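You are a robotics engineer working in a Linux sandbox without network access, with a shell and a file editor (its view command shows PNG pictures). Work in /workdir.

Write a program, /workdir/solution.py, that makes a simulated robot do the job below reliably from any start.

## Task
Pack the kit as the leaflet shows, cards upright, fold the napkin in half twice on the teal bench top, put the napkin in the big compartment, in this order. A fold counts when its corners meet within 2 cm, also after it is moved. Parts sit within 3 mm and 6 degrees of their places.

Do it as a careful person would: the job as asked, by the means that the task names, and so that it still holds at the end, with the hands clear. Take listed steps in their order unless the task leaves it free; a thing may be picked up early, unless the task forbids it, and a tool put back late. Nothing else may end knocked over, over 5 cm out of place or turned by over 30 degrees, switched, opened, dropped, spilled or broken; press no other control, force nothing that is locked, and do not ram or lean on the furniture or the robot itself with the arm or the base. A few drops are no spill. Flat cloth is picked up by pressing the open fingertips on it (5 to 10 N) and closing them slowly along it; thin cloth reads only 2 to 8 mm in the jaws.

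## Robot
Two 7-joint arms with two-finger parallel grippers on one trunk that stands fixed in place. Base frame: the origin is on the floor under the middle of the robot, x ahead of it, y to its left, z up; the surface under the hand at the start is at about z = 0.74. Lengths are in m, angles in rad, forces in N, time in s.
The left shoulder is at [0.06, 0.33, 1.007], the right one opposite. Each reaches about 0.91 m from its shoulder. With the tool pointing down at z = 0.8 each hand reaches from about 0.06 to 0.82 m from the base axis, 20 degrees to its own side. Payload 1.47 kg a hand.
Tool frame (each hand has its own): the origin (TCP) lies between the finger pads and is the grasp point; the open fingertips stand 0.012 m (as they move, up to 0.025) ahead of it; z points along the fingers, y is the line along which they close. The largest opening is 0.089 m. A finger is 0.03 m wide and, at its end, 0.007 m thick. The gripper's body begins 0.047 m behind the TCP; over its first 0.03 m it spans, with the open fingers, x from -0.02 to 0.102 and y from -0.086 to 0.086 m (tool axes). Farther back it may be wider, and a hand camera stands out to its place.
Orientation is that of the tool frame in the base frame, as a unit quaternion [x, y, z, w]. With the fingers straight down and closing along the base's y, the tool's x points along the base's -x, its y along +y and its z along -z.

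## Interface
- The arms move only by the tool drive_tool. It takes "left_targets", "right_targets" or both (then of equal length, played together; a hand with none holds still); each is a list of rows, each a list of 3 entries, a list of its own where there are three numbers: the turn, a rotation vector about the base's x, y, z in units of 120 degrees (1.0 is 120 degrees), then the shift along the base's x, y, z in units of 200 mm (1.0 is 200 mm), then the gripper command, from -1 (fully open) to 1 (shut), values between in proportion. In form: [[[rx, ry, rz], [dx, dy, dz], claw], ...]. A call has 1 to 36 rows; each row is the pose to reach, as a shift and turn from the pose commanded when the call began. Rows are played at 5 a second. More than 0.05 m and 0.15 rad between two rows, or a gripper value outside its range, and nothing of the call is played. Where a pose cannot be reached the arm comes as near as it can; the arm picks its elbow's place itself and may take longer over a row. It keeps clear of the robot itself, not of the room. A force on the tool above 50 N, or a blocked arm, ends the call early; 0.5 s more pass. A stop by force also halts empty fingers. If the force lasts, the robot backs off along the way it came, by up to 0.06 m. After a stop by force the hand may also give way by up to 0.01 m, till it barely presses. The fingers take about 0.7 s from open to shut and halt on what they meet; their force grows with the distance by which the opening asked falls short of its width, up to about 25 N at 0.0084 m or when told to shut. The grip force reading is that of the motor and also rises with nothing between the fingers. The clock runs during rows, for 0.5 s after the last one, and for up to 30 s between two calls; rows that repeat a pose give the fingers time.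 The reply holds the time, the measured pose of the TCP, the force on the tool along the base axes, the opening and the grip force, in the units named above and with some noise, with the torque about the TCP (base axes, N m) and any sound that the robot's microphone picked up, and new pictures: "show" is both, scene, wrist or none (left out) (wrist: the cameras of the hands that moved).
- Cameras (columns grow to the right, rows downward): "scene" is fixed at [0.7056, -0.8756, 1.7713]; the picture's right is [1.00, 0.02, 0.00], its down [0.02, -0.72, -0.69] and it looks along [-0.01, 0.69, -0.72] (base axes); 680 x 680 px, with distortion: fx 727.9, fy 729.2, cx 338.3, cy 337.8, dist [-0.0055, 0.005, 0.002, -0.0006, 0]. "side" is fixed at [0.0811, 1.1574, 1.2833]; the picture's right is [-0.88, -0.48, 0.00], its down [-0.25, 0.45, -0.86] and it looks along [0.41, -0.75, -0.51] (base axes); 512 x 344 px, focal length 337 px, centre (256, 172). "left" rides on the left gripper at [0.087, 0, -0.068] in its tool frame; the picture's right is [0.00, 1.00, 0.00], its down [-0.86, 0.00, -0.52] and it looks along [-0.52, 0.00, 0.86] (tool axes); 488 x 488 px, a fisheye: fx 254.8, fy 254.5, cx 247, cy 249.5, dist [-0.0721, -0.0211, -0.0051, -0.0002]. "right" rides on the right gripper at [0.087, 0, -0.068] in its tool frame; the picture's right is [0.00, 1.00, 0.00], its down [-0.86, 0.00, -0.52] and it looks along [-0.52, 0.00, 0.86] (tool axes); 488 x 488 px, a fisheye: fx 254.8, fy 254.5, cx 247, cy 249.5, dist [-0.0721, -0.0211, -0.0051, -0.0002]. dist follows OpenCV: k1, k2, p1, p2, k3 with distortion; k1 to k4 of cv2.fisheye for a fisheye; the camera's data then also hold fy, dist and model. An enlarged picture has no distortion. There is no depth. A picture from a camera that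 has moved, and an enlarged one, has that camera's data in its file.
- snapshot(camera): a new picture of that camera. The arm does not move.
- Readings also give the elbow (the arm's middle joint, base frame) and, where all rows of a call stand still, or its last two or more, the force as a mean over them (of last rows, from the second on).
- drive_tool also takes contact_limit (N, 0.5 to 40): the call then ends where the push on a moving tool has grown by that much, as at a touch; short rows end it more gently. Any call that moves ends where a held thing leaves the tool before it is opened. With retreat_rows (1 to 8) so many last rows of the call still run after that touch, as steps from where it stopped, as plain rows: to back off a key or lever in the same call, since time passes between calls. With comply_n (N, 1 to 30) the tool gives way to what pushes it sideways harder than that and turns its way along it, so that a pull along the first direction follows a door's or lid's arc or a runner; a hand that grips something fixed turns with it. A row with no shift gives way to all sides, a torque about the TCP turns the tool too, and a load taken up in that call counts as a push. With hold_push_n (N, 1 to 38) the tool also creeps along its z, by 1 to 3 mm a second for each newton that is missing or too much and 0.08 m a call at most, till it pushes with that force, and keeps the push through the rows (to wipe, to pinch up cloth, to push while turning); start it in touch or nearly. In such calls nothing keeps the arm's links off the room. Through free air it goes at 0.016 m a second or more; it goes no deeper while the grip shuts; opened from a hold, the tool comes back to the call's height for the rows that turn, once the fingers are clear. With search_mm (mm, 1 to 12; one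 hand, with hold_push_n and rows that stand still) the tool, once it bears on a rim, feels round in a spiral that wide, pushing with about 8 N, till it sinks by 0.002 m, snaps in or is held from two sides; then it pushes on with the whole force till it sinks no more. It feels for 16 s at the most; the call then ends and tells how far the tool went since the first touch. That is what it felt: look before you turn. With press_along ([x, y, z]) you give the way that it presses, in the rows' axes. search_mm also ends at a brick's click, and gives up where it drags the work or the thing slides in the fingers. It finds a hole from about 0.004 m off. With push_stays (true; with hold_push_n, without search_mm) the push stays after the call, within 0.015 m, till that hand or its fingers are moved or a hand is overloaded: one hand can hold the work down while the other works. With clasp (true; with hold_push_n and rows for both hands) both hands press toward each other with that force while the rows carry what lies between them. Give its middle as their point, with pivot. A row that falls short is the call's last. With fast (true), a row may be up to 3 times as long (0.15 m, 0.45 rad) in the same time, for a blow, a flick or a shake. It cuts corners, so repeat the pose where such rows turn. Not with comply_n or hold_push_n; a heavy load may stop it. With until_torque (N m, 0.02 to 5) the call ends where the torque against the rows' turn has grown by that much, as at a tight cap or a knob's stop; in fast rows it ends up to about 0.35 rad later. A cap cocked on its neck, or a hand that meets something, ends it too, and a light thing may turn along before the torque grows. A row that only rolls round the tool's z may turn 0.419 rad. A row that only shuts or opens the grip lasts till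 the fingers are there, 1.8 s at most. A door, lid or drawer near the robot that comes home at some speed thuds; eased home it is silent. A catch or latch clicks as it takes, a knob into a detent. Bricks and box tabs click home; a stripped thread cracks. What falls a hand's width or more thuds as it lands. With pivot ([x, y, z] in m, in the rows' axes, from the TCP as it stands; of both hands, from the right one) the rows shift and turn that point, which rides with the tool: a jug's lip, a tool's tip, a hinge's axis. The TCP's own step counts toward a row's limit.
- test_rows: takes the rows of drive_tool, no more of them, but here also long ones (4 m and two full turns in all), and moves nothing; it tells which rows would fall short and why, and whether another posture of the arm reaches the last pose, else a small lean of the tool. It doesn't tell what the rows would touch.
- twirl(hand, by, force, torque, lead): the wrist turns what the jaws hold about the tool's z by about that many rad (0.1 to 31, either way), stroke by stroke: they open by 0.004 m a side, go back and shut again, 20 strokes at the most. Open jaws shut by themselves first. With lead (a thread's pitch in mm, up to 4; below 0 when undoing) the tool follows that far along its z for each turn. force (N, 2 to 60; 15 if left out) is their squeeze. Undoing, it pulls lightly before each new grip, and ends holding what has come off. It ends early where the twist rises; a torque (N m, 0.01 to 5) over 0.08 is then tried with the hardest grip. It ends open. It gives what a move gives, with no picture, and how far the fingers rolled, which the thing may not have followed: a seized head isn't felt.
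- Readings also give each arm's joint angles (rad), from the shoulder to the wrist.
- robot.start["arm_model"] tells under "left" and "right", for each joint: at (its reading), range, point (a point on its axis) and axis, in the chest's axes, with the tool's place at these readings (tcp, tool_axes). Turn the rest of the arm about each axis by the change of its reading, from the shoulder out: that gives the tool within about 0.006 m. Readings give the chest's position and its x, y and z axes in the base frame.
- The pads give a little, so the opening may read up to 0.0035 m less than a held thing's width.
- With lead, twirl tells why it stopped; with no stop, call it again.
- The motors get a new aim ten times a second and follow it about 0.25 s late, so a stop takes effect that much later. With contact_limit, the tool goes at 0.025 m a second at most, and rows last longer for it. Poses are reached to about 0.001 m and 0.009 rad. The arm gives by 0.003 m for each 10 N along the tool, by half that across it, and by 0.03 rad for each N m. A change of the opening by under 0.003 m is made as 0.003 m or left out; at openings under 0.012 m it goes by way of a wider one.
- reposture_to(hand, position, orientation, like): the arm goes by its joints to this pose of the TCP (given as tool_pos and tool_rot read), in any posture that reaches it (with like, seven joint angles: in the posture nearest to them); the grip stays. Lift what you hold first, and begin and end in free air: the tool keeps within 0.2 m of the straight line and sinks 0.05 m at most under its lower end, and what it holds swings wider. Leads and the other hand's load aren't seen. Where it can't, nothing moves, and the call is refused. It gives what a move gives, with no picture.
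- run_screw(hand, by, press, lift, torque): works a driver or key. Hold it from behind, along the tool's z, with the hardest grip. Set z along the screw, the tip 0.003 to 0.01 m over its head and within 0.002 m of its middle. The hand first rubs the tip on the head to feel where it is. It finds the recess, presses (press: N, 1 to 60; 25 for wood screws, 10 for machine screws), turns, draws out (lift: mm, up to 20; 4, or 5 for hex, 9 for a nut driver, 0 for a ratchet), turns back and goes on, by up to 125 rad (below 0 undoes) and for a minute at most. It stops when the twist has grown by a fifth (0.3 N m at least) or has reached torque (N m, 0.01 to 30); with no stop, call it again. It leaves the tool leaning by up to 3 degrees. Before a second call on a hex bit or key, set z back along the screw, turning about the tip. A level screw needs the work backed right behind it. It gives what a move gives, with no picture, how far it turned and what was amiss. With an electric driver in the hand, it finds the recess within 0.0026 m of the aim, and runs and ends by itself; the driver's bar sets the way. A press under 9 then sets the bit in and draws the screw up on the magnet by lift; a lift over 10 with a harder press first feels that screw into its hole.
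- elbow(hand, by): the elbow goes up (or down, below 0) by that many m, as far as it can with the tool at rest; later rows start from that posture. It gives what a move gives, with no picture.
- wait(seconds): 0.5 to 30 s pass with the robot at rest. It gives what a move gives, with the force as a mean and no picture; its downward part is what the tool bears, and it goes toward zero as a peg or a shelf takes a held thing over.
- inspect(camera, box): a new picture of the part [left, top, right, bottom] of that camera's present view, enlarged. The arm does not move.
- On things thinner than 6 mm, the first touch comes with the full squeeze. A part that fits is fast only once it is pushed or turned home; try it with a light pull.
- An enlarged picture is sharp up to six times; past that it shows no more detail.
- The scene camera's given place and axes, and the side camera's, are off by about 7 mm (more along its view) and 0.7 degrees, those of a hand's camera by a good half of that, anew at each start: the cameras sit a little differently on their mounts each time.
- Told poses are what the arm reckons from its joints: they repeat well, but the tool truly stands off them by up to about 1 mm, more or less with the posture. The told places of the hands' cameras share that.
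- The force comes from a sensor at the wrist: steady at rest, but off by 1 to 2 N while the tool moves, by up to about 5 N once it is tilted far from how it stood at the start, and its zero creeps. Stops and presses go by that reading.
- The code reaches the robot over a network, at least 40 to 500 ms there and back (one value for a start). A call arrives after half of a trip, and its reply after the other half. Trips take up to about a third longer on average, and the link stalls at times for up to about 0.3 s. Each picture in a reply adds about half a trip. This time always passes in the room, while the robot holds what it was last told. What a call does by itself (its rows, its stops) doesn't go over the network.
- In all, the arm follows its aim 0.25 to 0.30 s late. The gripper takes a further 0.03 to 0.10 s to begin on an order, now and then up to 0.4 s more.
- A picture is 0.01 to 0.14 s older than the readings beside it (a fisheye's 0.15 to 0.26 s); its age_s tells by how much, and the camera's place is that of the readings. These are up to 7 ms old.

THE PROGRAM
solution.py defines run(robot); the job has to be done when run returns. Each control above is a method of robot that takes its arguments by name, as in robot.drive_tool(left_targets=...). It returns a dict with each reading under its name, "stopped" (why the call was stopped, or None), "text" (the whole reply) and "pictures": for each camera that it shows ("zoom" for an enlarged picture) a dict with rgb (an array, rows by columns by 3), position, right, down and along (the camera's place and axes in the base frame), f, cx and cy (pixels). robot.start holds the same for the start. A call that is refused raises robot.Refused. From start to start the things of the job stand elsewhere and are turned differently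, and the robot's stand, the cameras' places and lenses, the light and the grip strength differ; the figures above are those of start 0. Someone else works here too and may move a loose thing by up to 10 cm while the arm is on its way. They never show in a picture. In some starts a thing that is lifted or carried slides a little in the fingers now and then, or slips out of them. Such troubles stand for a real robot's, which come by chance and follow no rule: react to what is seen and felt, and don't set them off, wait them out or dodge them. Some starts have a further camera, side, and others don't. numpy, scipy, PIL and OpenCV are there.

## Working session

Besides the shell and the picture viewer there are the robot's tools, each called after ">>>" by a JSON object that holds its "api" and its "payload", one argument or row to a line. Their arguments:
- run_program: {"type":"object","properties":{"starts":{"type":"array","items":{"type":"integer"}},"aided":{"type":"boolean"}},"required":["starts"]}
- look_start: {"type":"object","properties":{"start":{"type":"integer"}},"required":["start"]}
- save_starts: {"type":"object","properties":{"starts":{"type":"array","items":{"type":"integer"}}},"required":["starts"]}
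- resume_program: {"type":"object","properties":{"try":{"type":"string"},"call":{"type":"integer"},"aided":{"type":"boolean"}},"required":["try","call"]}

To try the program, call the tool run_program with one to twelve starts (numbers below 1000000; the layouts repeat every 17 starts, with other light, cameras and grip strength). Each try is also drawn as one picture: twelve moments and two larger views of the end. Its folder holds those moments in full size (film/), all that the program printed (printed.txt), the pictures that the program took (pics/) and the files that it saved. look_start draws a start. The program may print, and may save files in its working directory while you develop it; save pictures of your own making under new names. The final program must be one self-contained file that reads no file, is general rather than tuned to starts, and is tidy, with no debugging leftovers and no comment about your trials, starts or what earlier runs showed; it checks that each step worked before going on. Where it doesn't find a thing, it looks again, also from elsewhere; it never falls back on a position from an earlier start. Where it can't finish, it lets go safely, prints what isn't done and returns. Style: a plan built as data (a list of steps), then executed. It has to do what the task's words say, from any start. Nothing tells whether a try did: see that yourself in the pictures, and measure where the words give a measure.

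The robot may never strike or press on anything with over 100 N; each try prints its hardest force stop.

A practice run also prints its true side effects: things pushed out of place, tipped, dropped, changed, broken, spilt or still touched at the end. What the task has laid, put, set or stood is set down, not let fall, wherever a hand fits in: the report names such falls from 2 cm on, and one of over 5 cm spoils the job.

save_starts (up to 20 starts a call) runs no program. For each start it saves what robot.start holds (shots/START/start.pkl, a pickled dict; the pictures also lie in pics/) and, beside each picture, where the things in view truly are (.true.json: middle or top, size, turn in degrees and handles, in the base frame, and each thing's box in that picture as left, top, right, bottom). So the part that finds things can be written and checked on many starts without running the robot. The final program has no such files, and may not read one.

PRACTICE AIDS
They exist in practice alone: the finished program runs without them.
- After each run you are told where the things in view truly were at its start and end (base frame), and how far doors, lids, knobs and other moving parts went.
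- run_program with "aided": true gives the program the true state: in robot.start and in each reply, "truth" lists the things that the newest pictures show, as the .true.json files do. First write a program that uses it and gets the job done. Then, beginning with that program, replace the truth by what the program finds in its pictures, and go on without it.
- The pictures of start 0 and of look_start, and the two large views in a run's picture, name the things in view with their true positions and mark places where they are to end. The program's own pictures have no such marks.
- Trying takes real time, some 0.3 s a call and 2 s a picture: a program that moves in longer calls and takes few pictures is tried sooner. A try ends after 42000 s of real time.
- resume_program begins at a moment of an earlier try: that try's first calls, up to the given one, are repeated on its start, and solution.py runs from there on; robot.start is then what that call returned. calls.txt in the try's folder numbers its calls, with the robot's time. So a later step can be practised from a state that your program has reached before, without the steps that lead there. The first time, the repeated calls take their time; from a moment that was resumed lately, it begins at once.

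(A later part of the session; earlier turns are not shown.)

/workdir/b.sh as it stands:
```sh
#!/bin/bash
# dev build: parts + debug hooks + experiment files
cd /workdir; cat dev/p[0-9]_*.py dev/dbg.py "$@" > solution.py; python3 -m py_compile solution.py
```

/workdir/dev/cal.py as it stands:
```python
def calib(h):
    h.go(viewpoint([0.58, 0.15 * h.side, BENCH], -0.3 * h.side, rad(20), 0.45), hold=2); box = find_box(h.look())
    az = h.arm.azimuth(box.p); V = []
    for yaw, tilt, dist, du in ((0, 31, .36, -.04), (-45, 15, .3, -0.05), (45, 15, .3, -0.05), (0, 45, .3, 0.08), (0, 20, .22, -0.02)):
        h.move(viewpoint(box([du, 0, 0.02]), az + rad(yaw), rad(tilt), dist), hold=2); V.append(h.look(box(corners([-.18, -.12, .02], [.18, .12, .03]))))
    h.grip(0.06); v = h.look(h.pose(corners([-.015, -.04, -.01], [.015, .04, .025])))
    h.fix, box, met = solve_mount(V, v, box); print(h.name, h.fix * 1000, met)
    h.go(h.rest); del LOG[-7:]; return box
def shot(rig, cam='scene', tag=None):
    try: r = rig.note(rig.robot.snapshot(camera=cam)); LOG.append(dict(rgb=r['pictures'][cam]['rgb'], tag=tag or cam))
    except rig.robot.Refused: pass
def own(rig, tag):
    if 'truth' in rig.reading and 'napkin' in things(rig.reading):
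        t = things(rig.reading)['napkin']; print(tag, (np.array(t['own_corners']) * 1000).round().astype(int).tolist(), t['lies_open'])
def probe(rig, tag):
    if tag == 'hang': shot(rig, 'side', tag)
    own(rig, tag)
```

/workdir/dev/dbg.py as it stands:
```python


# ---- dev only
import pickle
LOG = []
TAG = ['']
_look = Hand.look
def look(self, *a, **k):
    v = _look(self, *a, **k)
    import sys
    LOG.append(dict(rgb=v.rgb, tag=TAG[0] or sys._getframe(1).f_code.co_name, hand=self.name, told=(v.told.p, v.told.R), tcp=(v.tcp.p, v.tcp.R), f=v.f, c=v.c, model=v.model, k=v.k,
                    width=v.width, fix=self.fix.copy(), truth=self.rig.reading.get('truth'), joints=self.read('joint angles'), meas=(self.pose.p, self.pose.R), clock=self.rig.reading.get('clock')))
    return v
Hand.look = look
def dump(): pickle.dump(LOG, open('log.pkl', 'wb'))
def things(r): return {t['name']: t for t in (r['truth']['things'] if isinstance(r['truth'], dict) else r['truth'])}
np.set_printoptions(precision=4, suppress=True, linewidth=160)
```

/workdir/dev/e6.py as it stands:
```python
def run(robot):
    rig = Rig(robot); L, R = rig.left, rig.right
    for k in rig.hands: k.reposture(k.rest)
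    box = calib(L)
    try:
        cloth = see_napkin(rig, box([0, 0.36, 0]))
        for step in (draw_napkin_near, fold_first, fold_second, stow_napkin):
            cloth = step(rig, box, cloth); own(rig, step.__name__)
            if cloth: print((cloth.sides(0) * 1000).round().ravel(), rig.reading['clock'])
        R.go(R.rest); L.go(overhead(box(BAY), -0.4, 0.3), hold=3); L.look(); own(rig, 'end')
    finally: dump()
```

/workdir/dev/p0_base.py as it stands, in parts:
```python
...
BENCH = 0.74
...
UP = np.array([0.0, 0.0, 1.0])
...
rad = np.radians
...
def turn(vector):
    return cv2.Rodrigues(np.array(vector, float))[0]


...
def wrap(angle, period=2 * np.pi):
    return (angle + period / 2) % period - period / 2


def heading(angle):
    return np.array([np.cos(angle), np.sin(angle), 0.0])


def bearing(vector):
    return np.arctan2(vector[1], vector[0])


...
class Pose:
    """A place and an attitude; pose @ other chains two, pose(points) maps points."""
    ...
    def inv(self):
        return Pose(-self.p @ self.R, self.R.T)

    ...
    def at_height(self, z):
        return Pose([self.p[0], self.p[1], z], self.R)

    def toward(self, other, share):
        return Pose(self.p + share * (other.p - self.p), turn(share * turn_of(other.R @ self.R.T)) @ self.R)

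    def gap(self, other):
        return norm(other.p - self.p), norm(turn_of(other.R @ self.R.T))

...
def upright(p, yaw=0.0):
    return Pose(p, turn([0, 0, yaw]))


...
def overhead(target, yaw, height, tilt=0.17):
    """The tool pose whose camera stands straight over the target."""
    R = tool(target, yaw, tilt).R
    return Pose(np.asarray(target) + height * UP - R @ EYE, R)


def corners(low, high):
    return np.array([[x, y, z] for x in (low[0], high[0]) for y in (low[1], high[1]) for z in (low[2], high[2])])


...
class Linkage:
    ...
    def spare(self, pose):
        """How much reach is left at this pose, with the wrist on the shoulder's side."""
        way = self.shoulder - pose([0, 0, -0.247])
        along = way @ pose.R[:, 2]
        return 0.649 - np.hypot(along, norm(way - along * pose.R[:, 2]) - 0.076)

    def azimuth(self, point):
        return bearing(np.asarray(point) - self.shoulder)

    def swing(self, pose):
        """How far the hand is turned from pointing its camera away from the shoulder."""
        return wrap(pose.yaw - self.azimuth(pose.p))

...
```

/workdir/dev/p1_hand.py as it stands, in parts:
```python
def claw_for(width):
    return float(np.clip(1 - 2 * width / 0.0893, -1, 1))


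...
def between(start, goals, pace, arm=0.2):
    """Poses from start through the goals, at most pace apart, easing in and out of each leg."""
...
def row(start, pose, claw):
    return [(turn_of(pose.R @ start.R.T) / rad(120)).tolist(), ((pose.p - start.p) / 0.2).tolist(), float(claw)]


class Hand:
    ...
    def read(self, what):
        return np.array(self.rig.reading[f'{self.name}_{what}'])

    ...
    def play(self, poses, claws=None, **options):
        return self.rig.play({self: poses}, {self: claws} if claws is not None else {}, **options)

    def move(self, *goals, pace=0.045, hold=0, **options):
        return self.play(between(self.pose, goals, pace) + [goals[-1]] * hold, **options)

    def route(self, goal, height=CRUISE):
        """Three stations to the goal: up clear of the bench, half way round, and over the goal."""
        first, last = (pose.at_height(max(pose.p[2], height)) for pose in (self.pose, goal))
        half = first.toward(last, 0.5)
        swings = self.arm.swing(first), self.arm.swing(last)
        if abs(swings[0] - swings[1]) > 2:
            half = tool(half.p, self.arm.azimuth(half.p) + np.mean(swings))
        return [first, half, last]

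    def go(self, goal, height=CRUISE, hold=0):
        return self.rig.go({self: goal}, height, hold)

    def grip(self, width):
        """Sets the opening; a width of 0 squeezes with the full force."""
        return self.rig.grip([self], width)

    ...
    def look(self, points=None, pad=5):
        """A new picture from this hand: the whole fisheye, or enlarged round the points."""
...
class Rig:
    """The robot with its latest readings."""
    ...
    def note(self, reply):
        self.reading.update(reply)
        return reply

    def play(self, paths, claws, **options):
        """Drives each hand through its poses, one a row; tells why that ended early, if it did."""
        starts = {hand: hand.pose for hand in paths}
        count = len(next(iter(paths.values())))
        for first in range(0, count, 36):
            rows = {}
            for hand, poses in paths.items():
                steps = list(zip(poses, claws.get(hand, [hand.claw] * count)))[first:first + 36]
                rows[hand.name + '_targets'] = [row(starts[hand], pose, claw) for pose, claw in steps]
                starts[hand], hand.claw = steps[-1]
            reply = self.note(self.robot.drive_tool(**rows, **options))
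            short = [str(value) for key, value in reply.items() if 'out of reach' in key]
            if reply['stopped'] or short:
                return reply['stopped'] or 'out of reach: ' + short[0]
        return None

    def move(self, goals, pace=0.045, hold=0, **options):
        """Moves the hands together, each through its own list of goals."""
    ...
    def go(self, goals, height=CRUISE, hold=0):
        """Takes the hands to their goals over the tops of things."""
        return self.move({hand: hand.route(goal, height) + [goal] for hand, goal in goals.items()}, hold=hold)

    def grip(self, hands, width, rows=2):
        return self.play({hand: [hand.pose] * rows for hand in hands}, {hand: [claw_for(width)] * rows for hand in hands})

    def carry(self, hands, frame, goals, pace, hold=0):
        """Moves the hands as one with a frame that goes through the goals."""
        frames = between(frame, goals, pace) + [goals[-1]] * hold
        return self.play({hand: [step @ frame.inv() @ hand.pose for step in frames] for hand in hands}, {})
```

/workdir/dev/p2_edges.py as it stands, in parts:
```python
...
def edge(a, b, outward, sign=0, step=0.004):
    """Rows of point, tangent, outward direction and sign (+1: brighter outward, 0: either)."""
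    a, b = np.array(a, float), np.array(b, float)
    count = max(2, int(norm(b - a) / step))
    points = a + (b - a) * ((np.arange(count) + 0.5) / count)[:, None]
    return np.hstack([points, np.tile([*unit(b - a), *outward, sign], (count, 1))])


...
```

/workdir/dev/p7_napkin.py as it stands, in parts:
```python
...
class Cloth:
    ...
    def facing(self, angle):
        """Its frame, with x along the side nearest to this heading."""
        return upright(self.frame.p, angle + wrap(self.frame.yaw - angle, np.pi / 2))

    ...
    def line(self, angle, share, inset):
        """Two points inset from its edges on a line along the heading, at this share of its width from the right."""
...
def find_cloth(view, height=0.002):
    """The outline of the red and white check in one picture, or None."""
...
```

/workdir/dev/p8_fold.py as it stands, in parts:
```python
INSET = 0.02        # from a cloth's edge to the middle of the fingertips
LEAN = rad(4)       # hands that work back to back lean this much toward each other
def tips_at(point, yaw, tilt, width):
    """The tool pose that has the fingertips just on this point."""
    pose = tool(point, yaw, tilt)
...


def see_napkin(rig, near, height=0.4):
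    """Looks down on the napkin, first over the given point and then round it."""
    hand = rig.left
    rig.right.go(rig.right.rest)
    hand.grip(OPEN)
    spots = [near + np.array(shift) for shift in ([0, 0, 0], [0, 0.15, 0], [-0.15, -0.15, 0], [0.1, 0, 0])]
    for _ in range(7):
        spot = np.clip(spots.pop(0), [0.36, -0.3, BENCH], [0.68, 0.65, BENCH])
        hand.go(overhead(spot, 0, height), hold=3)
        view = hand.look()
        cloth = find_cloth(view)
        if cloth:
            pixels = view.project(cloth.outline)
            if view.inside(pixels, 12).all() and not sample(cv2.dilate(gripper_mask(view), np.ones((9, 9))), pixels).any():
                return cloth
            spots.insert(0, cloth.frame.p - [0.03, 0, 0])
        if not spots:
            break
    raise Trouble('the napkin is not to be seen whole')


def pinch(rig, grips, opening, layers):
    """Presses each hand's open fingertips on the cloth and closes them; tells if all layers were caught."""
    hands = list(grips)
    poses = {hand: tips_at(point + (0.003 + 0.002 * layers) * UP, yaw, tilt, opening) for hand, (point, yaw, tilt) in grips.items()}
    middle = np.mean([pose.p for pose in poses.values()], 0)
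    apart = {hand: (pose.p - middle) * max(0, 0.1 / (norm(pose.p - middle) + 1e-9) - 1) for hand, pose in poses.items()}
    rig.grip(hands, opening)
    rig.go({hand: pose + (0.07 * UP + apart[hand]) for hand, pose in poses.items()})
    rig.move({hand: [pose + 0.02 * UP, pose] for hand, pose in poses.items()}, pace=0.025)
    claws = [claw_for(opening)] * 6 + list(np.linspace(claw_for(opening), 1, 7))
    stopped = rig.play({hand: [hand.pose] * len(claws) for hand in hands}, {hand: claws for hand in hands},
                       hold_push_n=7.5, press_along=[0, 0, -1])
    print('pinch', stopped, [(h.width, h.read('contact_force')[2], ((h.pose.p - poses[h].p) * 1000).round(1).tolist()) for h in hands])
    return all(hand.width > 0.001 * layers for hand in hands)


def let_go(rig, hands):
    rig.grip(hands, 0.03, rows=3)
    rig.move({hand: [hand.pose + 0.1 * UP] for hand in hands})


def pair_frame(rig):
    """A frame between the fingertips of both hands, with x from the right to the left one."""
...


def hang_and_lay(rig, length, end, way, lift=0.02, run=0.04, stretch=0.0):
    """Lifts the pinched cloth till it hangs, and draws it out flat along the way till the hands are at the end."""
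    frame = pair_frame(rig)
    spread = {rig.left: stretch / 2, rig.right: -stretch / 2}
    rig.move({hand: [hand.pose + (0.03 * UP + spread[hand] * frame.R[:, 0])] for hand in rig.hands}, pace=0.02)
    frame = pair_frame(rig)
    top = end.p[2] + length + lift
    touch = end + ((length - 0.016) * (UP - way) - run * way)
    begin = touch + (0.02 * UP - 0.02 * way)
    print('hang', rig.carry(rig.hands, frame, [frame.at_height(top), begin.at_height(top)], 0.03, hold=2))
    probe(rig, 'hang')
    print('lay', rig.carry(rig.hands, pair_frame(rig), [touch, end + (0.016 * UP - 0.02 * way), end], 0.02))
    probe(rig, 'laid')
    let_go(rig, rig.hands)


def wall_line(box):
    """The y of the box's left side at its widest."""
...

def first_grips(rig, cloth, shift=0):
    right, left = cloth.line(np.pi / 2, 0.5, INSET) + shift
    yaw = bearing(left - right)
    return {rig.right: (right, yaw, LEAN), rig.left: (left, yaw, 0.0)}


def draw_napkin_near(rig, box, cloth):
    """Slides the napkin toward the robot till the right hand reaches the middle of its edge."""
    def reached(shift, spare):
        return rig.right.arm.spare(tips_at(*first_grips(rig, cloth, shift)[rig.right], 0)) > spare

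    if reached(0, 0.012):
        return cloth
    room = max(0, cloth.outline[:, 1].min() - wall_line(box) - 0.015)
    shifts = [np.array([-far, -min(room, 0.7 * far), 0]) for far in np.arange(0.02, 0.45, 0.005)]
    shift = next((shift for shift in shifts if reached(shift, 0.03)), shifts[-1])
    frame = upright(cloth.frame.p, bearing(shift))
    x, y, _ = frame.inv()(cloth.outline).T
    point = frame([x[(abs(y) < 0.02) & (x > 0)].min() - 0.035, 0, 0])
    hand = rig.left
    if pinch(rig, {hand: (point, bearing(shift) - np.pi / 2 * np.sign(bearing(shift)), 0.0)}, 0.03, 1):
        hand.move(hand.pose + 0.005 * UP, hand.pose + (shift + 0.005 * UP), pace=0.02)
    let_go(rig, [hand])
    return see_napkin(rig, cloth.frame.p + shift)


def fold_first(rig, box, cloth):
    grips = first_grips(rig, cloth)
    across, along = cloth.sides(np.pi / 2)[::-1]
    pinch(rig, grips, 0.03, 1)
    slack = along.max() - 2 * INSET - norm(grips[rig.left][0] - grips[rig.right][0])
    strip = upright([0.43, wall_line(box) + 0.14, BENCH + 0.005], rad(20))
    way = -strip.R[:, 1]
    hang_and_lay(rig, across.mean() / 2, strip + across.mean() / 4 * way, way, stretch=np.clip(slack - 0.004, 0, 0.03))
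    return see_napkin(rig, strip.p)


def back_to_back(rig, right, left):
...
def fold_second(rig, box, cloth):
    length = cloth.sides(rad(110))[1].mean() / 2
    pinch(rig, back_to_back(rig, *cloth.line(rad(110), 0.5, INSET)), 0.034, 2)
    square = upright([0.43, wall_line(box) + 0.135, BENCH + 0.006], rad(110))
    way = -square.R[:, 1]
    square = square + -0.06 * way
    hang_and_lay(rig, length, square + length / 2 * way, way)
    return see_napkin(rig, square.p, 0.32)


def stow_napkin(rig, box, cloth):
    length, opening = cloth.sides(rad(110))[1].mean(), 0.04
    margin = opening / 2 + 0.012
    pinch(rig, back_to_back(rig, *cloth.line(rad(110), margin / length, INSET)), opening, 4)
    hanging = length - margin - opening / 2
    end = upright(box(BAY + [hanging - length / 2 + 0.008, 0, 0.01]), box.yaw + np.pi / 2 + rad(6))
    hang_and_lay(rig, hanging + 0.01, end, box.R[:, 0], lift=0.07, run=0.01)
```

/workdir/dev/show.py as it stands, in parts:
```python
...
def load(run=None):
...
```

View /tmp/m1.png

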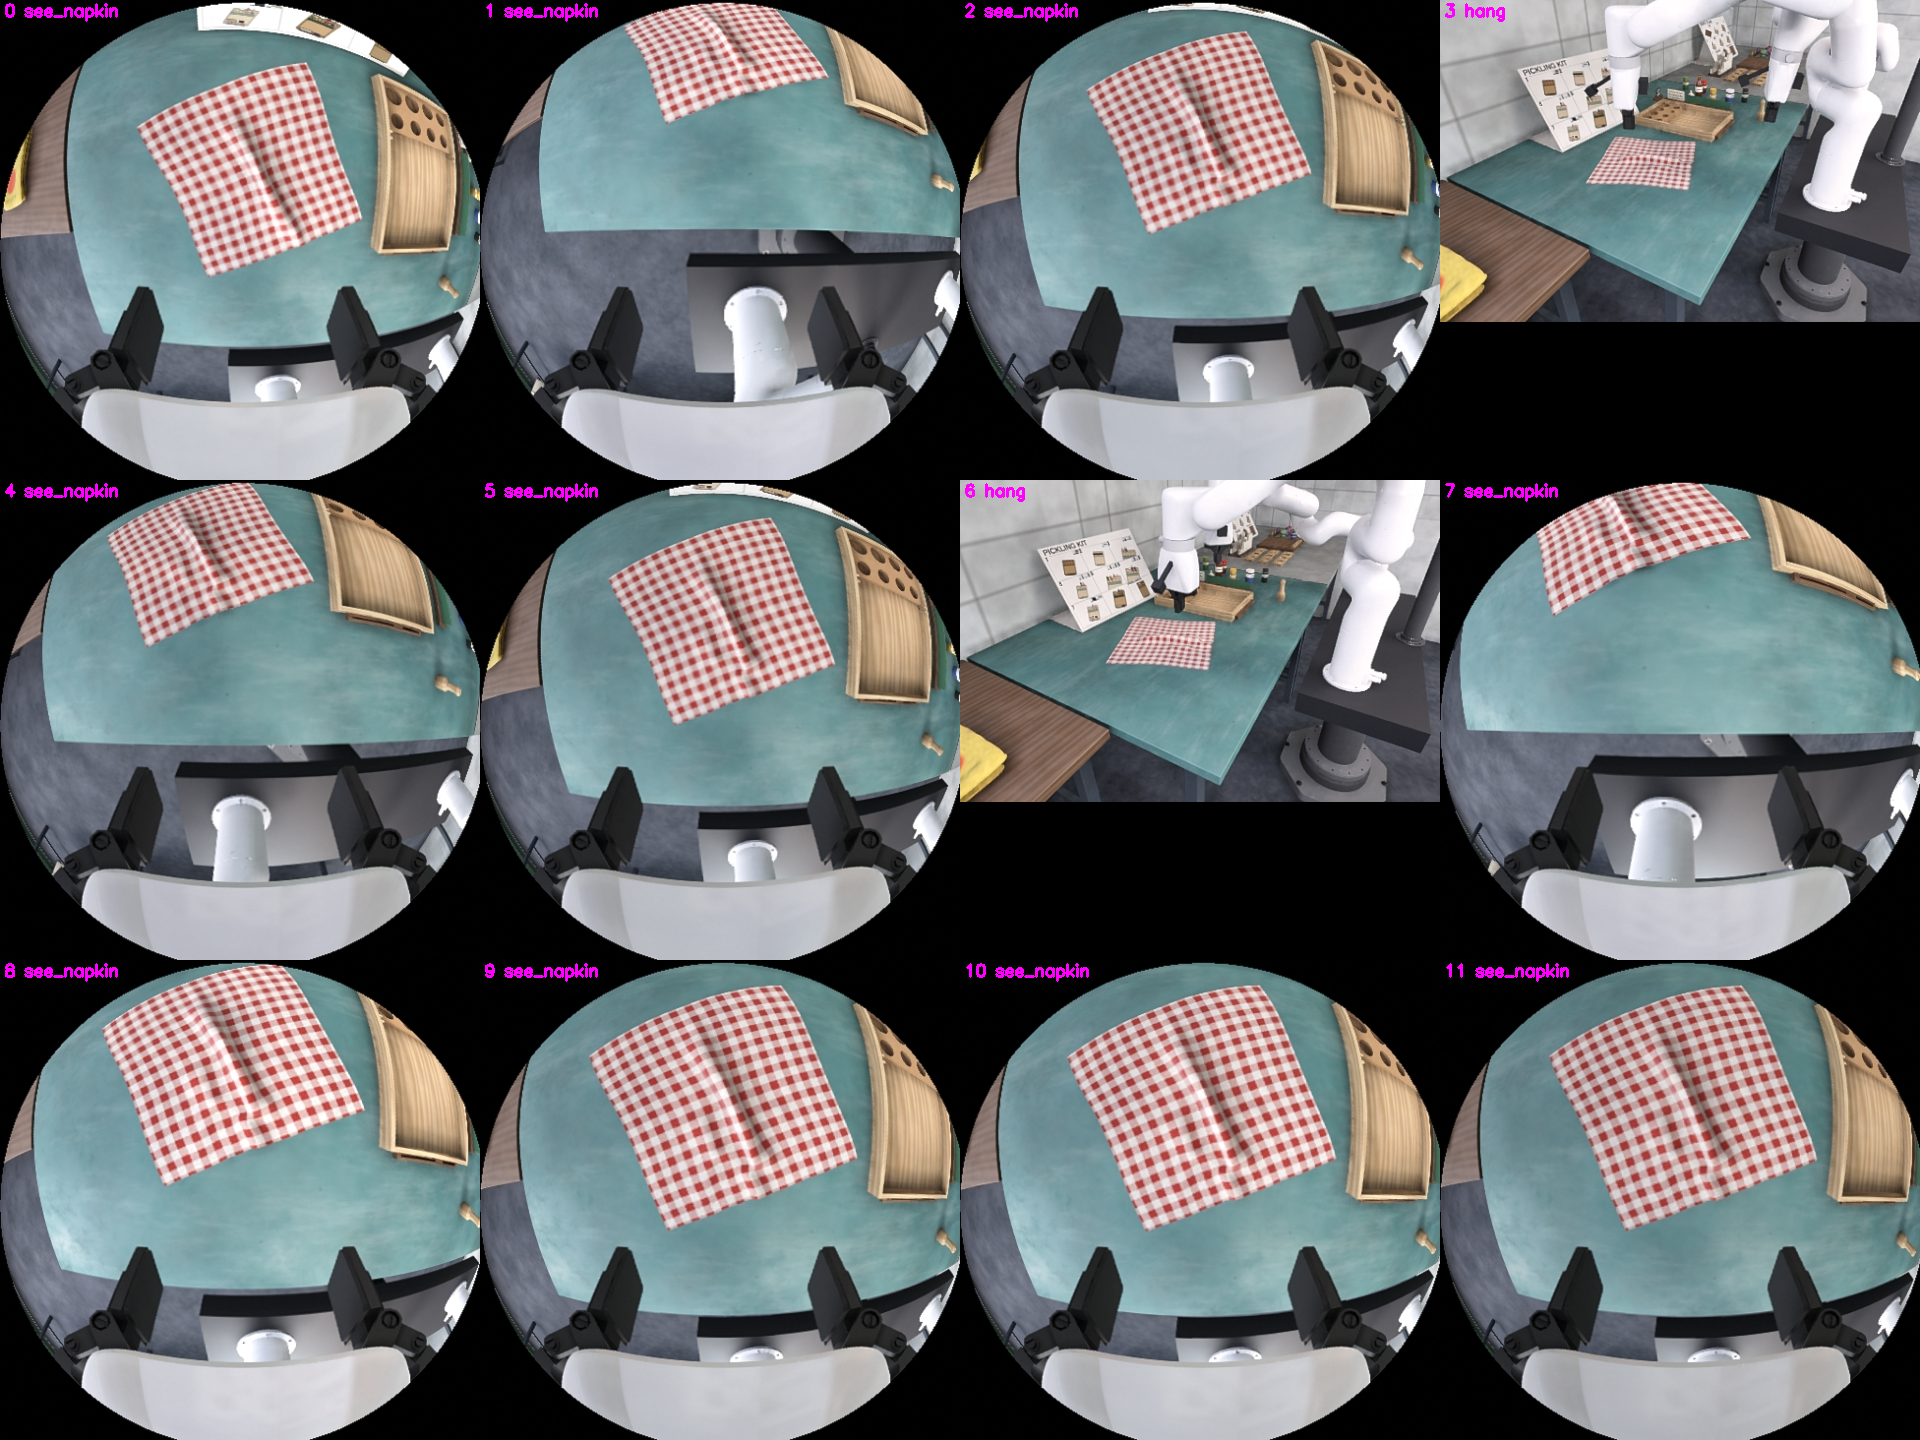

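```bash
cd /workdir && python3 - <<'EOF'
s = open('dev/p8_fold.py').read()
s = s.replace('''    frame = upright(cloth.frame.p, bearing(shift))
    x, y, _ = frame.inv()(cloth.outline).T
    point = frame([x[(abs(y) < 0.02) & (x > 0)].min() - 0.035, 0, 0])
    hand = rig.left
    if pinch(rig, {hand: (point, bearing(shift) - np.pi / 2 * np.sign(bearing(shift)), 0.0)}, 0.03, 1):
''', '''    axis = cloth.facing(bearing(-shift)).yaw
    point, _ = cloth.line(axis, 0.5 + np.clip(np.tan(wrap(axis - bearing(-shift))) / 2, -0.35, 0.35), INSET)
    hand = rig.left
    if pinch(rig, {hand: (point, axis, 0.0)}, 0.04, 1):
''')
s = s.replace("spots.insert(0, cloth.frame.p - [0.03, 0, 0])", "spots.insert(0, cloth.frame.p)\n            height = min(0.48, height + 0.03)")
s = s.replace("    pinch(rig, grips, 0.03, 1)\n", "    assert pinch(rig, grips, 0.036, 1)\n")
s = s.replace("    pinch(rig, back_to_back(rig, *cloth.line(rad(110), 0.5, INSET)), 0.034, 2)", "    assert pinch(rig, back_to_back(rig, *cloth.line(rad(110), 0.5, INSET)), 0.04, 2)")
s = s.replace("[(h.width, h.read('contact_force')[2],", "[(h.width, float(h.read('contact_force')[2]),")
open('dev/p8_fold.py', 'w').write(s)
EOF
./b.sh dev/cal.py dev/e6.py
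```

```text
(no output)
```

>>> {"api": "run_program", "payload": {
  "starts": [0],
  "aided": true
}}

```text
start 0: the program crashed; ended at 97 s after 50 calls; force stops 0; side effects: none; picture: runs/014_start0/film.png
truly, at the start (base frame, m): gift box middle [0.646, 0.064, 0.758], turned -89.0 degrees; dill seed jar middle [0.852, -0.324, 0.773], turned 113.0 degrees; mustard seed jar middle [0.646, -0.213, 0.773], turned -30.0 degrees; chilli flake jar middle [0.744, -0.319, 0.773], turned -59.0 degrees; peppercorn jar middle [0.513, -0.295, 0.773], turned 111.0 degrees; garlic bulb middle [0.748, -0.182, 0.766], turned 120.0 degrees; salt pot middle [0.579, -0.267, 0.769], turned -10.0 degrees; vinegar bottle middle [0.74, -0.253, 0.793], turned 151.0 degrees; wooden tamper middle [0.379, -0.115, 0.785], turned -33.0 degrees; box divider middle [0.63, -0.123, 0.767], turned 0.0 degrees; gift card middle [0.8, -0.122, 0.773], turned 0.0 degrees; kit price ticket middle [0.899, -0.119, 0.769], turned -76.0 degrees; napkin middle [0.617, 0.405, 0.742], its own corners [[0.417, 0.49, 0.741], [0.532, 0.207, 0.741], [0.819, 0.317, 0.741], [0.699, 0.609, 0.741]], 93% lying open; teal bench top top [0.663, 0.19, 0.74], turned -90.0 degrees; big compartment top [0.59, 0.063, 0.746], turned -89.0 degrees; cup tread middle [0.538, -0.71, 0.746], turned -90.0 degrees
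truly, at the end (base frame, m): gift box middle [0.646, 0.064, 0.758], turned -89.0 degrees; dill seed jar middle [0.852, -0.324, 0.773], turned 113.0 degrees; mustard seed jar middle [0.646, -0.213, 0.773], turned -30.0 degrees; chilli flake jar middle [0.744, -0.319, 0.773], turned -59.0 degrees; peppercorn jar middle [0.513, -0.295, 0.773], turned 111.0 degrees; garlic bulb middle [0.748, -0.182, 0.766], turned 120.0 degrees; salt pot middle [0.579, -0.267, 0.769], turned -10.0 degrees; vinegar bottle middle [0.74, -0.253, 0.793], turned 151.0 degrees; wooden tamper middle [0.379, -0.115, 0.785], turned -33.0 degrees; box divider middle [0.63, -0.123, 0.767], turned 0.0 degrees; gift card middle [0.8, -0.122, 0.773], turned 0.0 degrees; kit price ticket middle [0.899, -0.119, 0.769], turned -76.0 degrees; napkin middle [0.395, 0.421, 0.75], its own corners [[0.542, 0.465, 0.741], [0.287, 0.324, 0.741], [0.268, 0.314, 0.741], [0.518, 0.494, 0.74]], 26% lying open; teal bench top top [0.663, 0.19, 0.74], turned -90.0 degrees; big compartment top [0.59, 0.063, 0.746], turned -89.0 degrees
left [-0.0366  0.8362 -4.6741  3.5975 -2.8668  0.618 ] 0.9634263715110684
pinch None [(0.002, 6.9, [2.3, -0.1, -2.2])]
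draw_napkin_near [[205, 477, 729], [307, 205, 741], [598, 306, 741], [485, 598, 741]] 0.91
[306. 300. 310. 290.] 58.9
pinch None [(0.002, 7.5, [1.7, 1.3, -3.3]), (0.002, 8.6, [0.3, 0.2, -2.5])]
hang out of reach: row 6 (row 6: the arm is stretched; short by 0.011 m and 0.0 rad)
hang [[324, 545, 787], [455, 266, 756], [475, 255, 760], [343, 544, 757]] 0.11
lay out of reach: row 20 (row 20: the arm is stretched; short by 0.012 m and 0.07 rad)
laid [[547, 491, 756], [285, 325, 741], [269, 308, 741], [521, 500, 741]] 0.15
fold_first [[542, 465, 741], [287, 324, 741], [268, 314, 741], [518, 494, 740]] 0.26
[262. 280.  61.  98.] 89.8
pinch None [(0.0, -0.3, [-107.5, -34.0, 111.6]), (0.0, 0.2, [13.6, -106.2, 249.0])]
Traceback (most recent call last):
  File "solution.py", line 874, in run
    cloth = step(rig, box, cloth); own(rig, step.__name__)
  File "solution.py", line 818, in fold_second
    assert pinch(rig, back_to_back(rig, *cloth.line(rad(110), 0.5, INSET)), 0.04, 2)
           ~~~~~^^^^^^^^^^^^^^^^^^^^^^^^^^^^^^^^^^^^^^^^^^^^^^^^^^^^^^^^^^^^^^^^^^^^
AssertionError
```

```bash
cd /workdir; python3 dev/show.py - "range(12)" 4 420
```

```text
(no output)
```

View /tmp/m1.png

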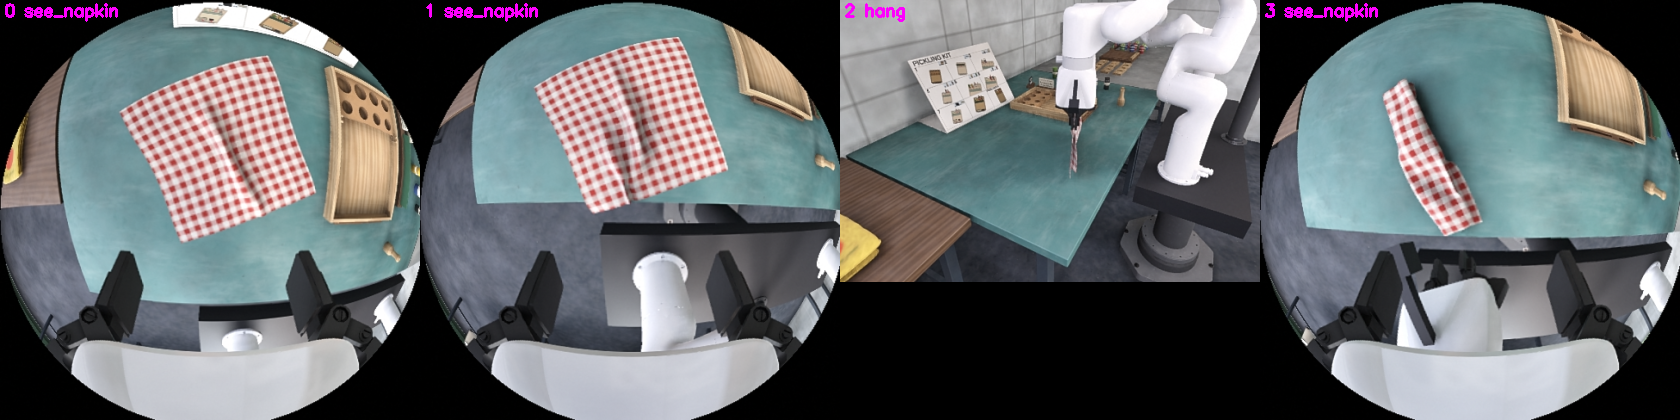

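```bash
cd /workdir && python3 - <<'EOF'
s = open('dev/p0_base.py').read()
s = s.replace('''    def swing(self, pose):''', '''    def eased(self, pose, spare=0.015):
        """The pose, leaning about the fingertips away from the shoulder as far as the reach needs."""
        tips, leaning = pose([0, 0, 0.023]), pose
        axis = heading(self.azimuth(pose.p) - np.pi / 2)
        for angle in np.arange(0.01, 0.9, 0.01):
            if self.spare(leaning) >= spare:
                break
            leaning = Pose(tips, turn(angle * axis)) @ (pose + -tips)
        return leaning

    def swing(self, pose):''')
open('dev/p0_base.py', 'w').write(s)
s = open('dev/p1_hand.py').read()
s = s.replace("        return [first, half, last]", "        return [self.arm.eased(pose) for pose in (first, half, last)]")
a = s.index("    def carry(self")
s = s[:a] + '''    def carry(self, grips, frames):
        """Takes the hands along with a moving frame, in which grips gives their poses."""
        return self.play({hand: [hand.arm.eased(frame @ grip) for frame in frames] for hand, grip in grips.items()}, {})
'''
a = s.index("    def play(self, paths, claws"); b = s.index("            reply = self.note(self.robot.drive_tool")
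s = s[:a] + '''    def play(self, paths, claws, **options):
        """Drives each hand through its poses, one a row; tells why that ended early, if it did."""
        starts = {hand: hand.pose for hand in paths}
        steps = {hand: [(starts[hand], hand.claw)] for hand in paths}
        for k, poses in enumerate(zip(*paths.values())):
            gaps = np.array([steps[hand][-1][0].gap(pose) for hand, pose in zip(paths, poses)])
            count = int((gaps / [0.049, 0.147]).max()) + 1
            for hand, pose in zip(paths, poses):
                last, claw = steps[hand][-1][0], claws[hand][k] if hand in claws else hand.claw
                steps[hand] += [(last.toward(pose, (j + 1) / count), claw) for j in range(count)]
        for first in range(1, max(map(len, steps.values())), 36):
            rows = {}
            for hand in paths:
                part = steps[hand][first:first + 36]
                rows[hand.name + '_targets'] = [row(starts[hand], pose, claw) for pose, claw in part]
                starts[hand], hand.claw = part[-1]
''' + s[b:]
open('dev/p1_hand.py', 'w').write(s)

s = open('dev/p8_fold.py').read()
s = s.replace('''    frame = pair_frame(rig)
    top =''', '''    frame = pair_frame(rig)
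    grips = {hand: frame.inv() @ hand.pose for hand in rig.hands}
    top =''')
s = s.replace("rig.carry(rig.hands, frame, [frame.at_height(top), begin.at_height(top)], 0.03, hold=2)", "rig.carry(grips, between(frame, [frame.at_height(top), begin.at_height(top)], 0.03) + [begin.at_height(top)] * 2)")
s = s.replace("rig.carry(rig.hands, pair_frame(rig), [touch, end + (0.016 * UP - 0.02 * way), end], 0.02)", "rig.carry(grips, between(begin.at_height(top), [begin, touch, end + (0.016 * UP - 0.02 * way), end], 0.02))")
s = s.replace("rig.move({hand: [hand.pose + 0.1 * UP] for hand in hands})", "rig.move({hand: [hand.arm.eased(hand.pose + 0.1 * UP)] for hand in hands})")
s = s.replace("rig.move({hand: [hand.pose + (0.03 * UP + spread[hand] * frame.R[:, 0])] for hand in rig.hands}, pace=0.02)", "rig.move({hand: [hand.arm.eased(hand.pose + (0.03 * UP + spread[hand] * frame.R[:, 0]))] for hand in rig.hands}, pace=0.02)")
a = s.index("def first_grips"); b = s.index("def fold_first")
s = s[:a] + '''def first_grips(rig, cloth):
    right, left = cloth.line(np.pi / 2, 0.5, INSET)
    yaw = bearing(left - right)
    return {rig.right: (right, yaw, LEAN), rig.left: (left, yaw, 0.0)}


def draw_napkin_near(rig, box, cloth):
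    """Slides the napkin toward the robot till the right hand reaches the middle of its edge."""
    if rig.right.arm.spare(tips_at(*first_grips(rig, cloth)[rig.right], 0)) > 0.012:
        return cloth
    point, far = cloth.line(0, 0.5, INSET)
    hand = rig.left
    if pinch(rig, {hand: (point, bearing(far - point), 0.0)}, 0.036, 1):
        end = tips_at([0.32, wall_line(box) + 0.17, BENCH + 0.006], 0.0, 0.0, 0)
        hand.move(hand.pose + 0.005 * UP, end, pace=0.02)
    let_go(rig, [hand])
    return see_napkin(rig, hand.pose.p + [0.14, 0, 0])


''' + s[b:]
s = s.replace('''    square = upright([0.43, wall_line(box) + 0.135, BENCH + 0.006], rad(110))
    way = -square.R[:, 1]
    square = square + -0.06 * way
''', '''    square = upright([0.42, wall_line(box) + 0.135, BENCH + 0.006], rad(105))
    way = square.R[:, 1]
''')
s = s.replace("margin / length, INSET", "1 - margin / length, INSET").replace("[hanging - length / 2 + 0.008, 0, 0.01]", "[length / 2 - hanging - 0.008, 0, 0.01]").replace("end, box.R[:, 0], lift", "end, -box.R[:, 0], lift")
open('dev/p8_fold.py', 'w').write(s)
EOF
./b.sh dev/cal.py dev/e6.py
```

```text
(no output)
```

>>> {"api": "run_program", "payload": {
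  "starts": [0],
  "aided": true
}}

```text
start 0: the program ran to its end; ended at 172 s after 73 calls; force stops 0; side effects: none; picture: runs/015_start0/film.png
truly, at the start (base frame, m): gift box middle [0.646, 0.064, 0.758], turned -89.0 degrees; dill seed jar middle [0.852, -0.324, 0.773], turned 113.0 degrees; mustard seed jar middle [0.646, -0.213, 0.773], turned -30.0 degrees; chilli flake jar middle [0.744, -0.319, 0.773], turned -59.0 degrees; peppercorn jar middle [0.513, -0.295, 0.773], turned 111.0 degrees; garlic bulb middle [0.748, -0.182, 0.766], turned 120.0 degrees; salt pot middle [0.579, -0.267, 0.769], turned -10.0 degrees; vinegar bottle middle [0.74, -0.253, 0.793], turned 151.0 degrees; wooden tamper middle [0.379, -0.115, 0.785], turned -33.0 degrees; box divider middle [0.63, -0.123, 0.767], turned 0.0 degrees; gift card middle [0.8, -0.122, 0.773], turned 0.0 degrees; kit price ticket middle [0.899, -0.119, 0.769], turned -76.0 degrees; napkin middle [0.617, 0.405, 0.742], its own corners [[0.417, 0.49, 0.741], [0.532, 0.207, 0.741], [0.819, 0.317, 0.741], [0.699, 0.609, 0.741]], 93% lying open; teal bench top top [0.663, 0.19, 0.74], turned -90.0 degrees; big compartment top [0.59, 0.063, 0.746], turned -89.0 degrees; cup tread middle [0.538, -0.71, 0.746], turned -90.0 degrees
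truly, at the end (base frame, m): gift box middle [0.646, 0.064, 0.758], turned -89.0 degrees; dill seed jar middle [0.852, -0.324, 0.773], turned 113.0 degrees; mustard seed jar middle [0.646, -0.213, 0.773], turned -30.0 degrees; chilli flake jar middle [0.744, -0.319, 0.773], turned -59.0 degrees; peppercorn jar middle [0.513, -0.295, 0.773], turned 111.0 degrees; garlic bulb middle [0.748, -0.182, 0.766], turned 120.0 degrees; salt pot middle [0.579, -0.267, 0.769], turned -10.0 degrees; vinegar bottle middle [0.74, -0.253, 0.793], turned 151.0 degrees; wooden tamper middle [0.379, -0.115, 0.785], turned -33.0 degrees; box divider middle [0.63, -0.123, 0.767], turned 0.0 degrees; gift card middle [0.8, -0.122, 0.773], turned 0.0 degrees; kit price ticket middle [0.899, -0.119, 0.769], turned -76.0 degrees; napkin middle [0.614, 0.044, 0.759], its own corners [[0.653, 0.147, 0.747], [0.612, 0.137, 0.747], [0.663, 0.083, 0.747], [0.689, 0.062, 0.747]], 23% lying open; teal bench top top [0.663, 0.19, 0.74], turned -90.0 degrees; big compartment top [0.59, 0.063, 0.746], turned -89.0 degrees; divider rack middle [0.685, -0.123, 0.748], turned 0.0 degrees
left [-0.0582  0.8308 -4.7095  3.5468 -2.5983  0.7815] 0.9596153846153846
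pinch None [(0.002, 6.8, [1.2, 0.1, -2.4])]
draw_napkin_near [[289, 510, 741], [323, 201, 741], [628, 233, 741], [589, 543, 741]] 0.92
[304. 299. 310. 306.] 60.1
pinch None [(0.002, 8.1, [1.3, 1.4, -3.0]), (0.002, 7.3, [2.0, 0.6, -2.5])]
hang None
hang [[536, 503, 770], [239, 400, 769], [234, 397, 767], [538, 485, 769]] 0.1
lay None
laid [[557, 445, 742], [259, 335, 742], [255, 335, 741], [555, 441, 741]] 0.49
fold_first [[557, 445, 742], [260, 342, 742], [257, 342, 741], [555, 441, 741]] 0.51
[310. 316. 155. 146.] 96.9
pinch None [(0.0027, 7.2, [-0.1, 1.3, -4.9]), (0.0025, 6.7, [2.0, -0.1, -4.3])]
hang None
hang [[537, 430, 779], [514, 420, 778], [560, 354, 740], [572, 358, 742]] 0.09
lay None
laid [[455, 414, 741], [443, 407, 741], [523, 326, 741], [525, 329, 741]] 0.28
fold_second [[454, 420, 741], [441, 411, 741], [528, 336, 741], [530, 340, 741]] 0.29
[150. 152. 178. 156.] 133.9
pinch None [(0.0027, 7.0, [1.5, 1.9, -8.2]), (0.0095, 6.3, [1.8, 0.2, -7.6])]
hang None
hang [[695, 136, 833], [672, 135, 765], [663, 72, 747], [719, 58, 784]] 0.1
lay None
laid [[653, 143, 747], [613, 136, 747], [662, 81, 747], [683, 59, 747]] 0.2
stow_napkin [[653, 147, 747], [612, 137, 747], [663, 83, 747], [689, 62, 747]] 0.23
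end [[653, 147, 747], [612, 137, 747], [663, 83, 747], [689, 62, 747]] 0.23
```

```bash
cd /workdir; python3 dev/show.py - "range(12)" 4 420
```

```text
(no output)
```

View /tmp/m1.png

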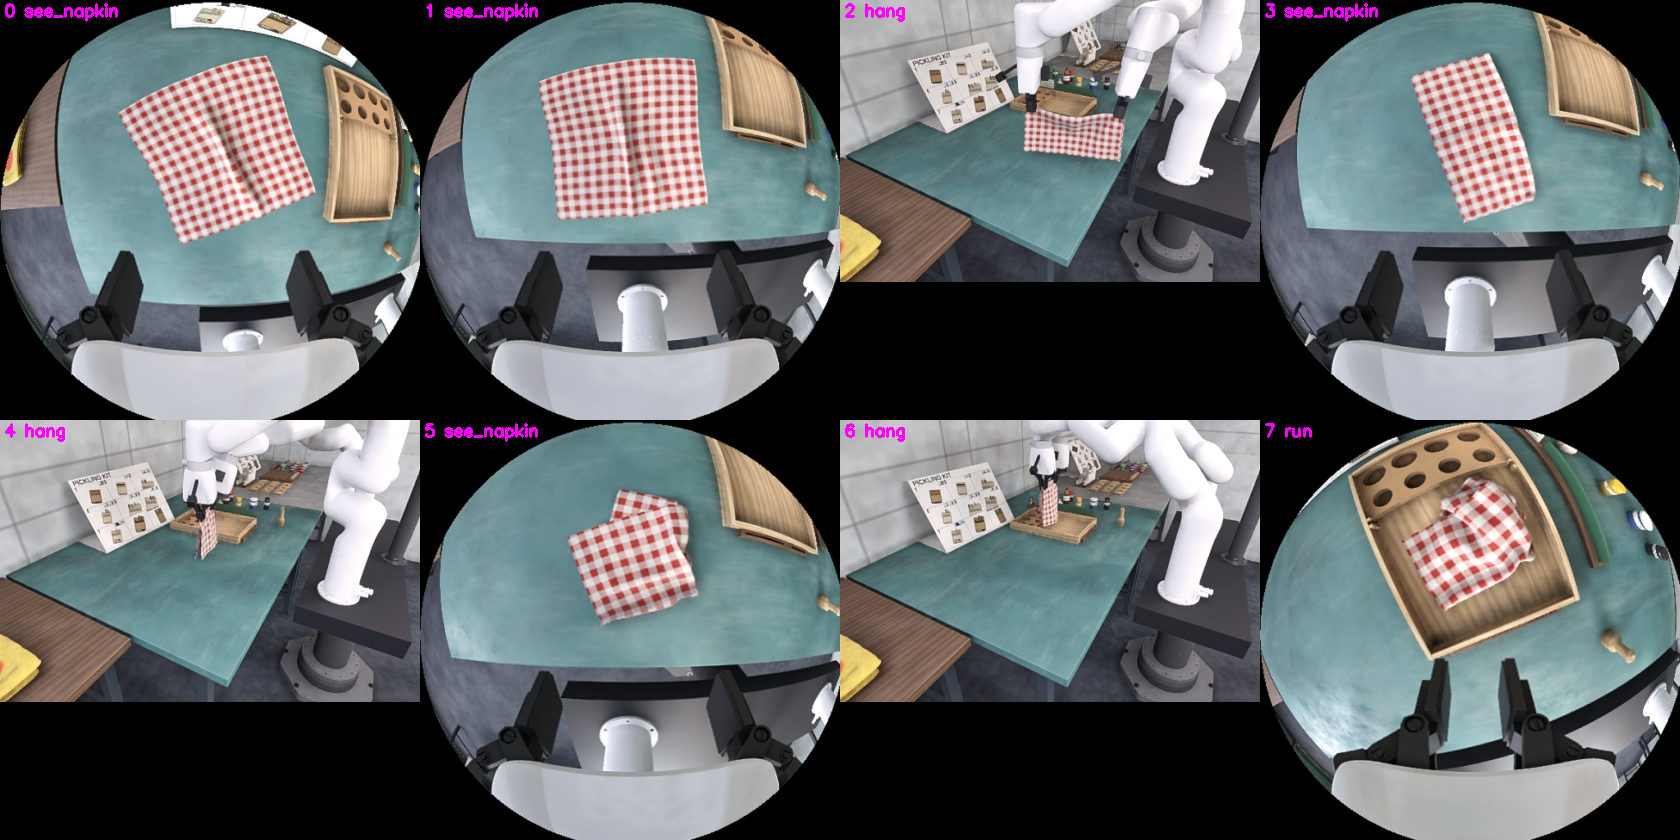

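```bash
cd /workdir && cat > dev/mkresume.py <<'EOF'
# writes dev/res.py: what a resumed dev run needs from the start reply (arm model, camera data)
import sys, pickle, numpy as np
s = pickle.load(open(f'/workdir/shots/{sys.argv[1]}/start.pkl', 'rb'))
def plain(x):
    if isinstance(x, dict): return {k: plain(v) for k, v in x.items() if k not in ('rgb', 'text')}
    return x.tolist() if isinstance(x, np.ndarray) else x
s = plain(s); s['pictures'] = {k: dict(s['pictures'][k], rgb=None) for k in ('left', 'right')}
open('/workdir/dev/res.py', 'w').write(f'''
START0 = {s!r}
def resumed(robot):
    now = dict(robot.start); robot.start = START0; rig = Rig(robot); rig.note(now)
    for h in rig.hands:
        h.lens.rgb = np.zeros((488, 488, 3), np.uint8); h.claw = claw_for(h.width) if h.width > 0.012 else 1.0
    return rig
''')
EOF
python3 dev/mkresume.py 0
cat > dev/e7.py <<'EOF'
def trial(rig, p, yaw, w, force, rows, undo):
    h = rig.left; g = tips_at(p + 0.006 * UP, yaw, 0, w); h.grip(w); h.go(g + 0.03 * UP, BENCH + 0.07); h.move(g, pace=0.025)
    c = claw_for(w); claws = [c] * 6 + list(np.linspace(c, 1, rows + 1)[1:]) + [1] * 2
    s = h.play([h.pose] * len(claws), claws, hold_push_n=force, press_along=[0, 0, -1])
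    print((w, force, rows), s, h.width, h.read('contact_force')[2], h.read('finger_force'), round((h.pose.p[2] - 0.023 - BENCH) * 1000, 1))
    TAG[0] = f'{w} {force} {rows}'; h.look(h.pose(corners([-.02, -.025, .0], [.03, .025, .04])))
    if undo:
        claws = list(np.linspace(1, c, 6)[1:]) + [c]; h.play([h.pose] * len(claws), claws, hold_push_n=force, press_along=[0, 0, -1])
    else: h.grip(w)
    h.move(h.pose + 0.04 * UP)
def run(robot):
    rig = resumed(robot); L = rig.left; L.fix = np.array([-0.0582, 0.8308, -4.7095, 3.5468, -2.5983, 0.7815]) / 1000
    cloth = find_cloth(L.look())
    T = [(0.5, 1, 0.07, 8, 10), (0.5, 0, 0.07, 8, 10), (0.2, 1, 0.04, 12, 6), (0.2, 0, 0.04, 12, 6), (0.8, 1, 0.04, 5, 14), (0.8, 0, 0.04, 9, 14)]
    for share, end, w, f, rows in T:
        P = cloth.line(rad(110), share, INSET); trial(rig, P[end], bearing(P[1] - P[0]), w, f, rows, True); own(rig, '')
    L.go(overhead(cloth.frame.p, 0, 0.3), hold=2); L.look(); dump()
EOF
./b.sh dev/cal.py dev/res.py dev/e7.py
```

```text
(no output)
```

>>> {"api": "resume_program", "payload": {
  "try": "015_start0",
  "call": 46,
  "aided": true
}}

```text
start 0: the program ran to its end; ended at 207 s after 45 calls; force stops 0; side effects: none; picture: runs/016_start0/film.png
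truly, at the start (base frame, m): gift box middle [0.646, 0.064, 0.758], turned -89.0 degrees; dill seed jar middle [0.852, -0.324, 0.773], turned 113.0 degrees; mustard seed jar middle [0.646, -0.213, 0.773], turned -30.0 degrees; chilli flake jar middle [0.744, -0.319, 0.773], turned -59.0 degrees; peppercorn jar middle [0.513, -0.295, 0.773], turned 111.0 degrees; garlic bulb middle [0.748, -0.182, 0.766], turned 120.0 degrees; salt pot middle [0.579, -0.267, 0.769], turned -10.0 degrees; vinegar bottle middle [0.74, -0.253, 0.793], turned 151.0 degrees; wooden tamper middle [0.379, -0.115, 0.785], turned -33.0 degrees; box divider middle [0.63, -0.123, 0.767], turned 0.0 degrees; gift card middle [0.8, -0.122, 0.773], turned 0.0 degrees; kit price ticket middle [0.899, -0.119, 0.769], turned -76.0 degrees; napkin middle [0.617, 0.405, 0.742], its own corners [[0.417, 0.49, 0.741], [0.532, 0.207, 0.741], [0.819, 0.317, 0.741], [0.699, 0.609, 0.741]], 93% lying open; teal bench top top [0.663, 0.19, 0.74], turned -90.0 degrees; big compartment top [0.59, 0.063, 0.746], turned -89.0 degrees; cup tread middle [0.538, -0.71, 0.746], turned -90.0 degrees
truly, at the end (base frame, m): gift box middle [0.646, 0.064, 0.758], turned -89.0 degrees; dill seed jar middle [0.852, -0.324, 0.773], turned 113.0 degrees; mustard seed jar middle [0.646, -0.213, 0.773], turned -30.0 degrees; chilli flake jar middle [0.744, -0.319, 0.773], turned -59.0 degrees; peppercorn jar middle [0.513, -0.295, 0.773], turned 111.0 degrees; garlic bulb middle [0.748, -0.182, 0.766], turned 120.0 degrees; salt pot middle [0.579, -0.267, 0.769], turned -10.0 degrees; vinegar bottle middle [0.74, -0.253, 0.793], turned 151.0 degrees; wooden tamper middle [0.379, -0.115, 0.785], turned -33.0 degrees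; box divider middle [0.63, -0.123, 0.767], turned 0.0 degrees; gift card middle [0.8, -0.122, 0.773], turned 0.0 degrees; kit price ticket middle [0.899, -0.119, 0.769], turned -76.0 degrees; napkin middle [0.442, 0.316, 0.742], its own corners [[0.563, 0.432, 0.742], [0.275, 0.342, 0.742], [0.275, 0.345, 0.741], [0.565, 0.429, 0.741]], 49% lying open; teal bench top top [0.663, 0.19, 0.74], turned -90.0 degrees; big compartment top [0.59, 0.063, 0.746], turned -89.0 degrees; cup tread middle [0.538, -0.71, 0.746], turned -90.0 degrees
(0.07, 8, 10) None 0.0088 8.7 4.8 3.9
 [[554, 451, 742], [264, 345, 742], [260, 344, 741], [553, 447, 741]] 0.51
(0.07, 8, 10) None 0.0025 6.6 22.3 3.1
 [[562, 433, 742], [268, 330, 742], [264, 329, 741], [565, 432, 741]] 0.49
(0.04, 12, 6) None 0.0073 11.9 3.0 3.8
 [[558, 440, 742], [280, 351, 742], [276, 351, 741], [562, 438, 741]] 0.48
(0.04, 12, 6) None 0.0073 12.0 2.9 3.4
 [[571, 436, 742], [283, 349, 742], [280, 349, 741], [573, 434, 741]] 0.49
(0.04, 5, 14) None 0.002 3.7 15.0 3.5
 [[571, 437, 742], [281, 348, 742], [278, 349, 741], [573, 435, 741]] 0.49
(0.04, 9, 14) None 0.006 12.3 20.3 3.6
 [[563, 432, 742], [275, 342, 742], [275, 345, 741], [565, 429, 741]] 0.49
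```

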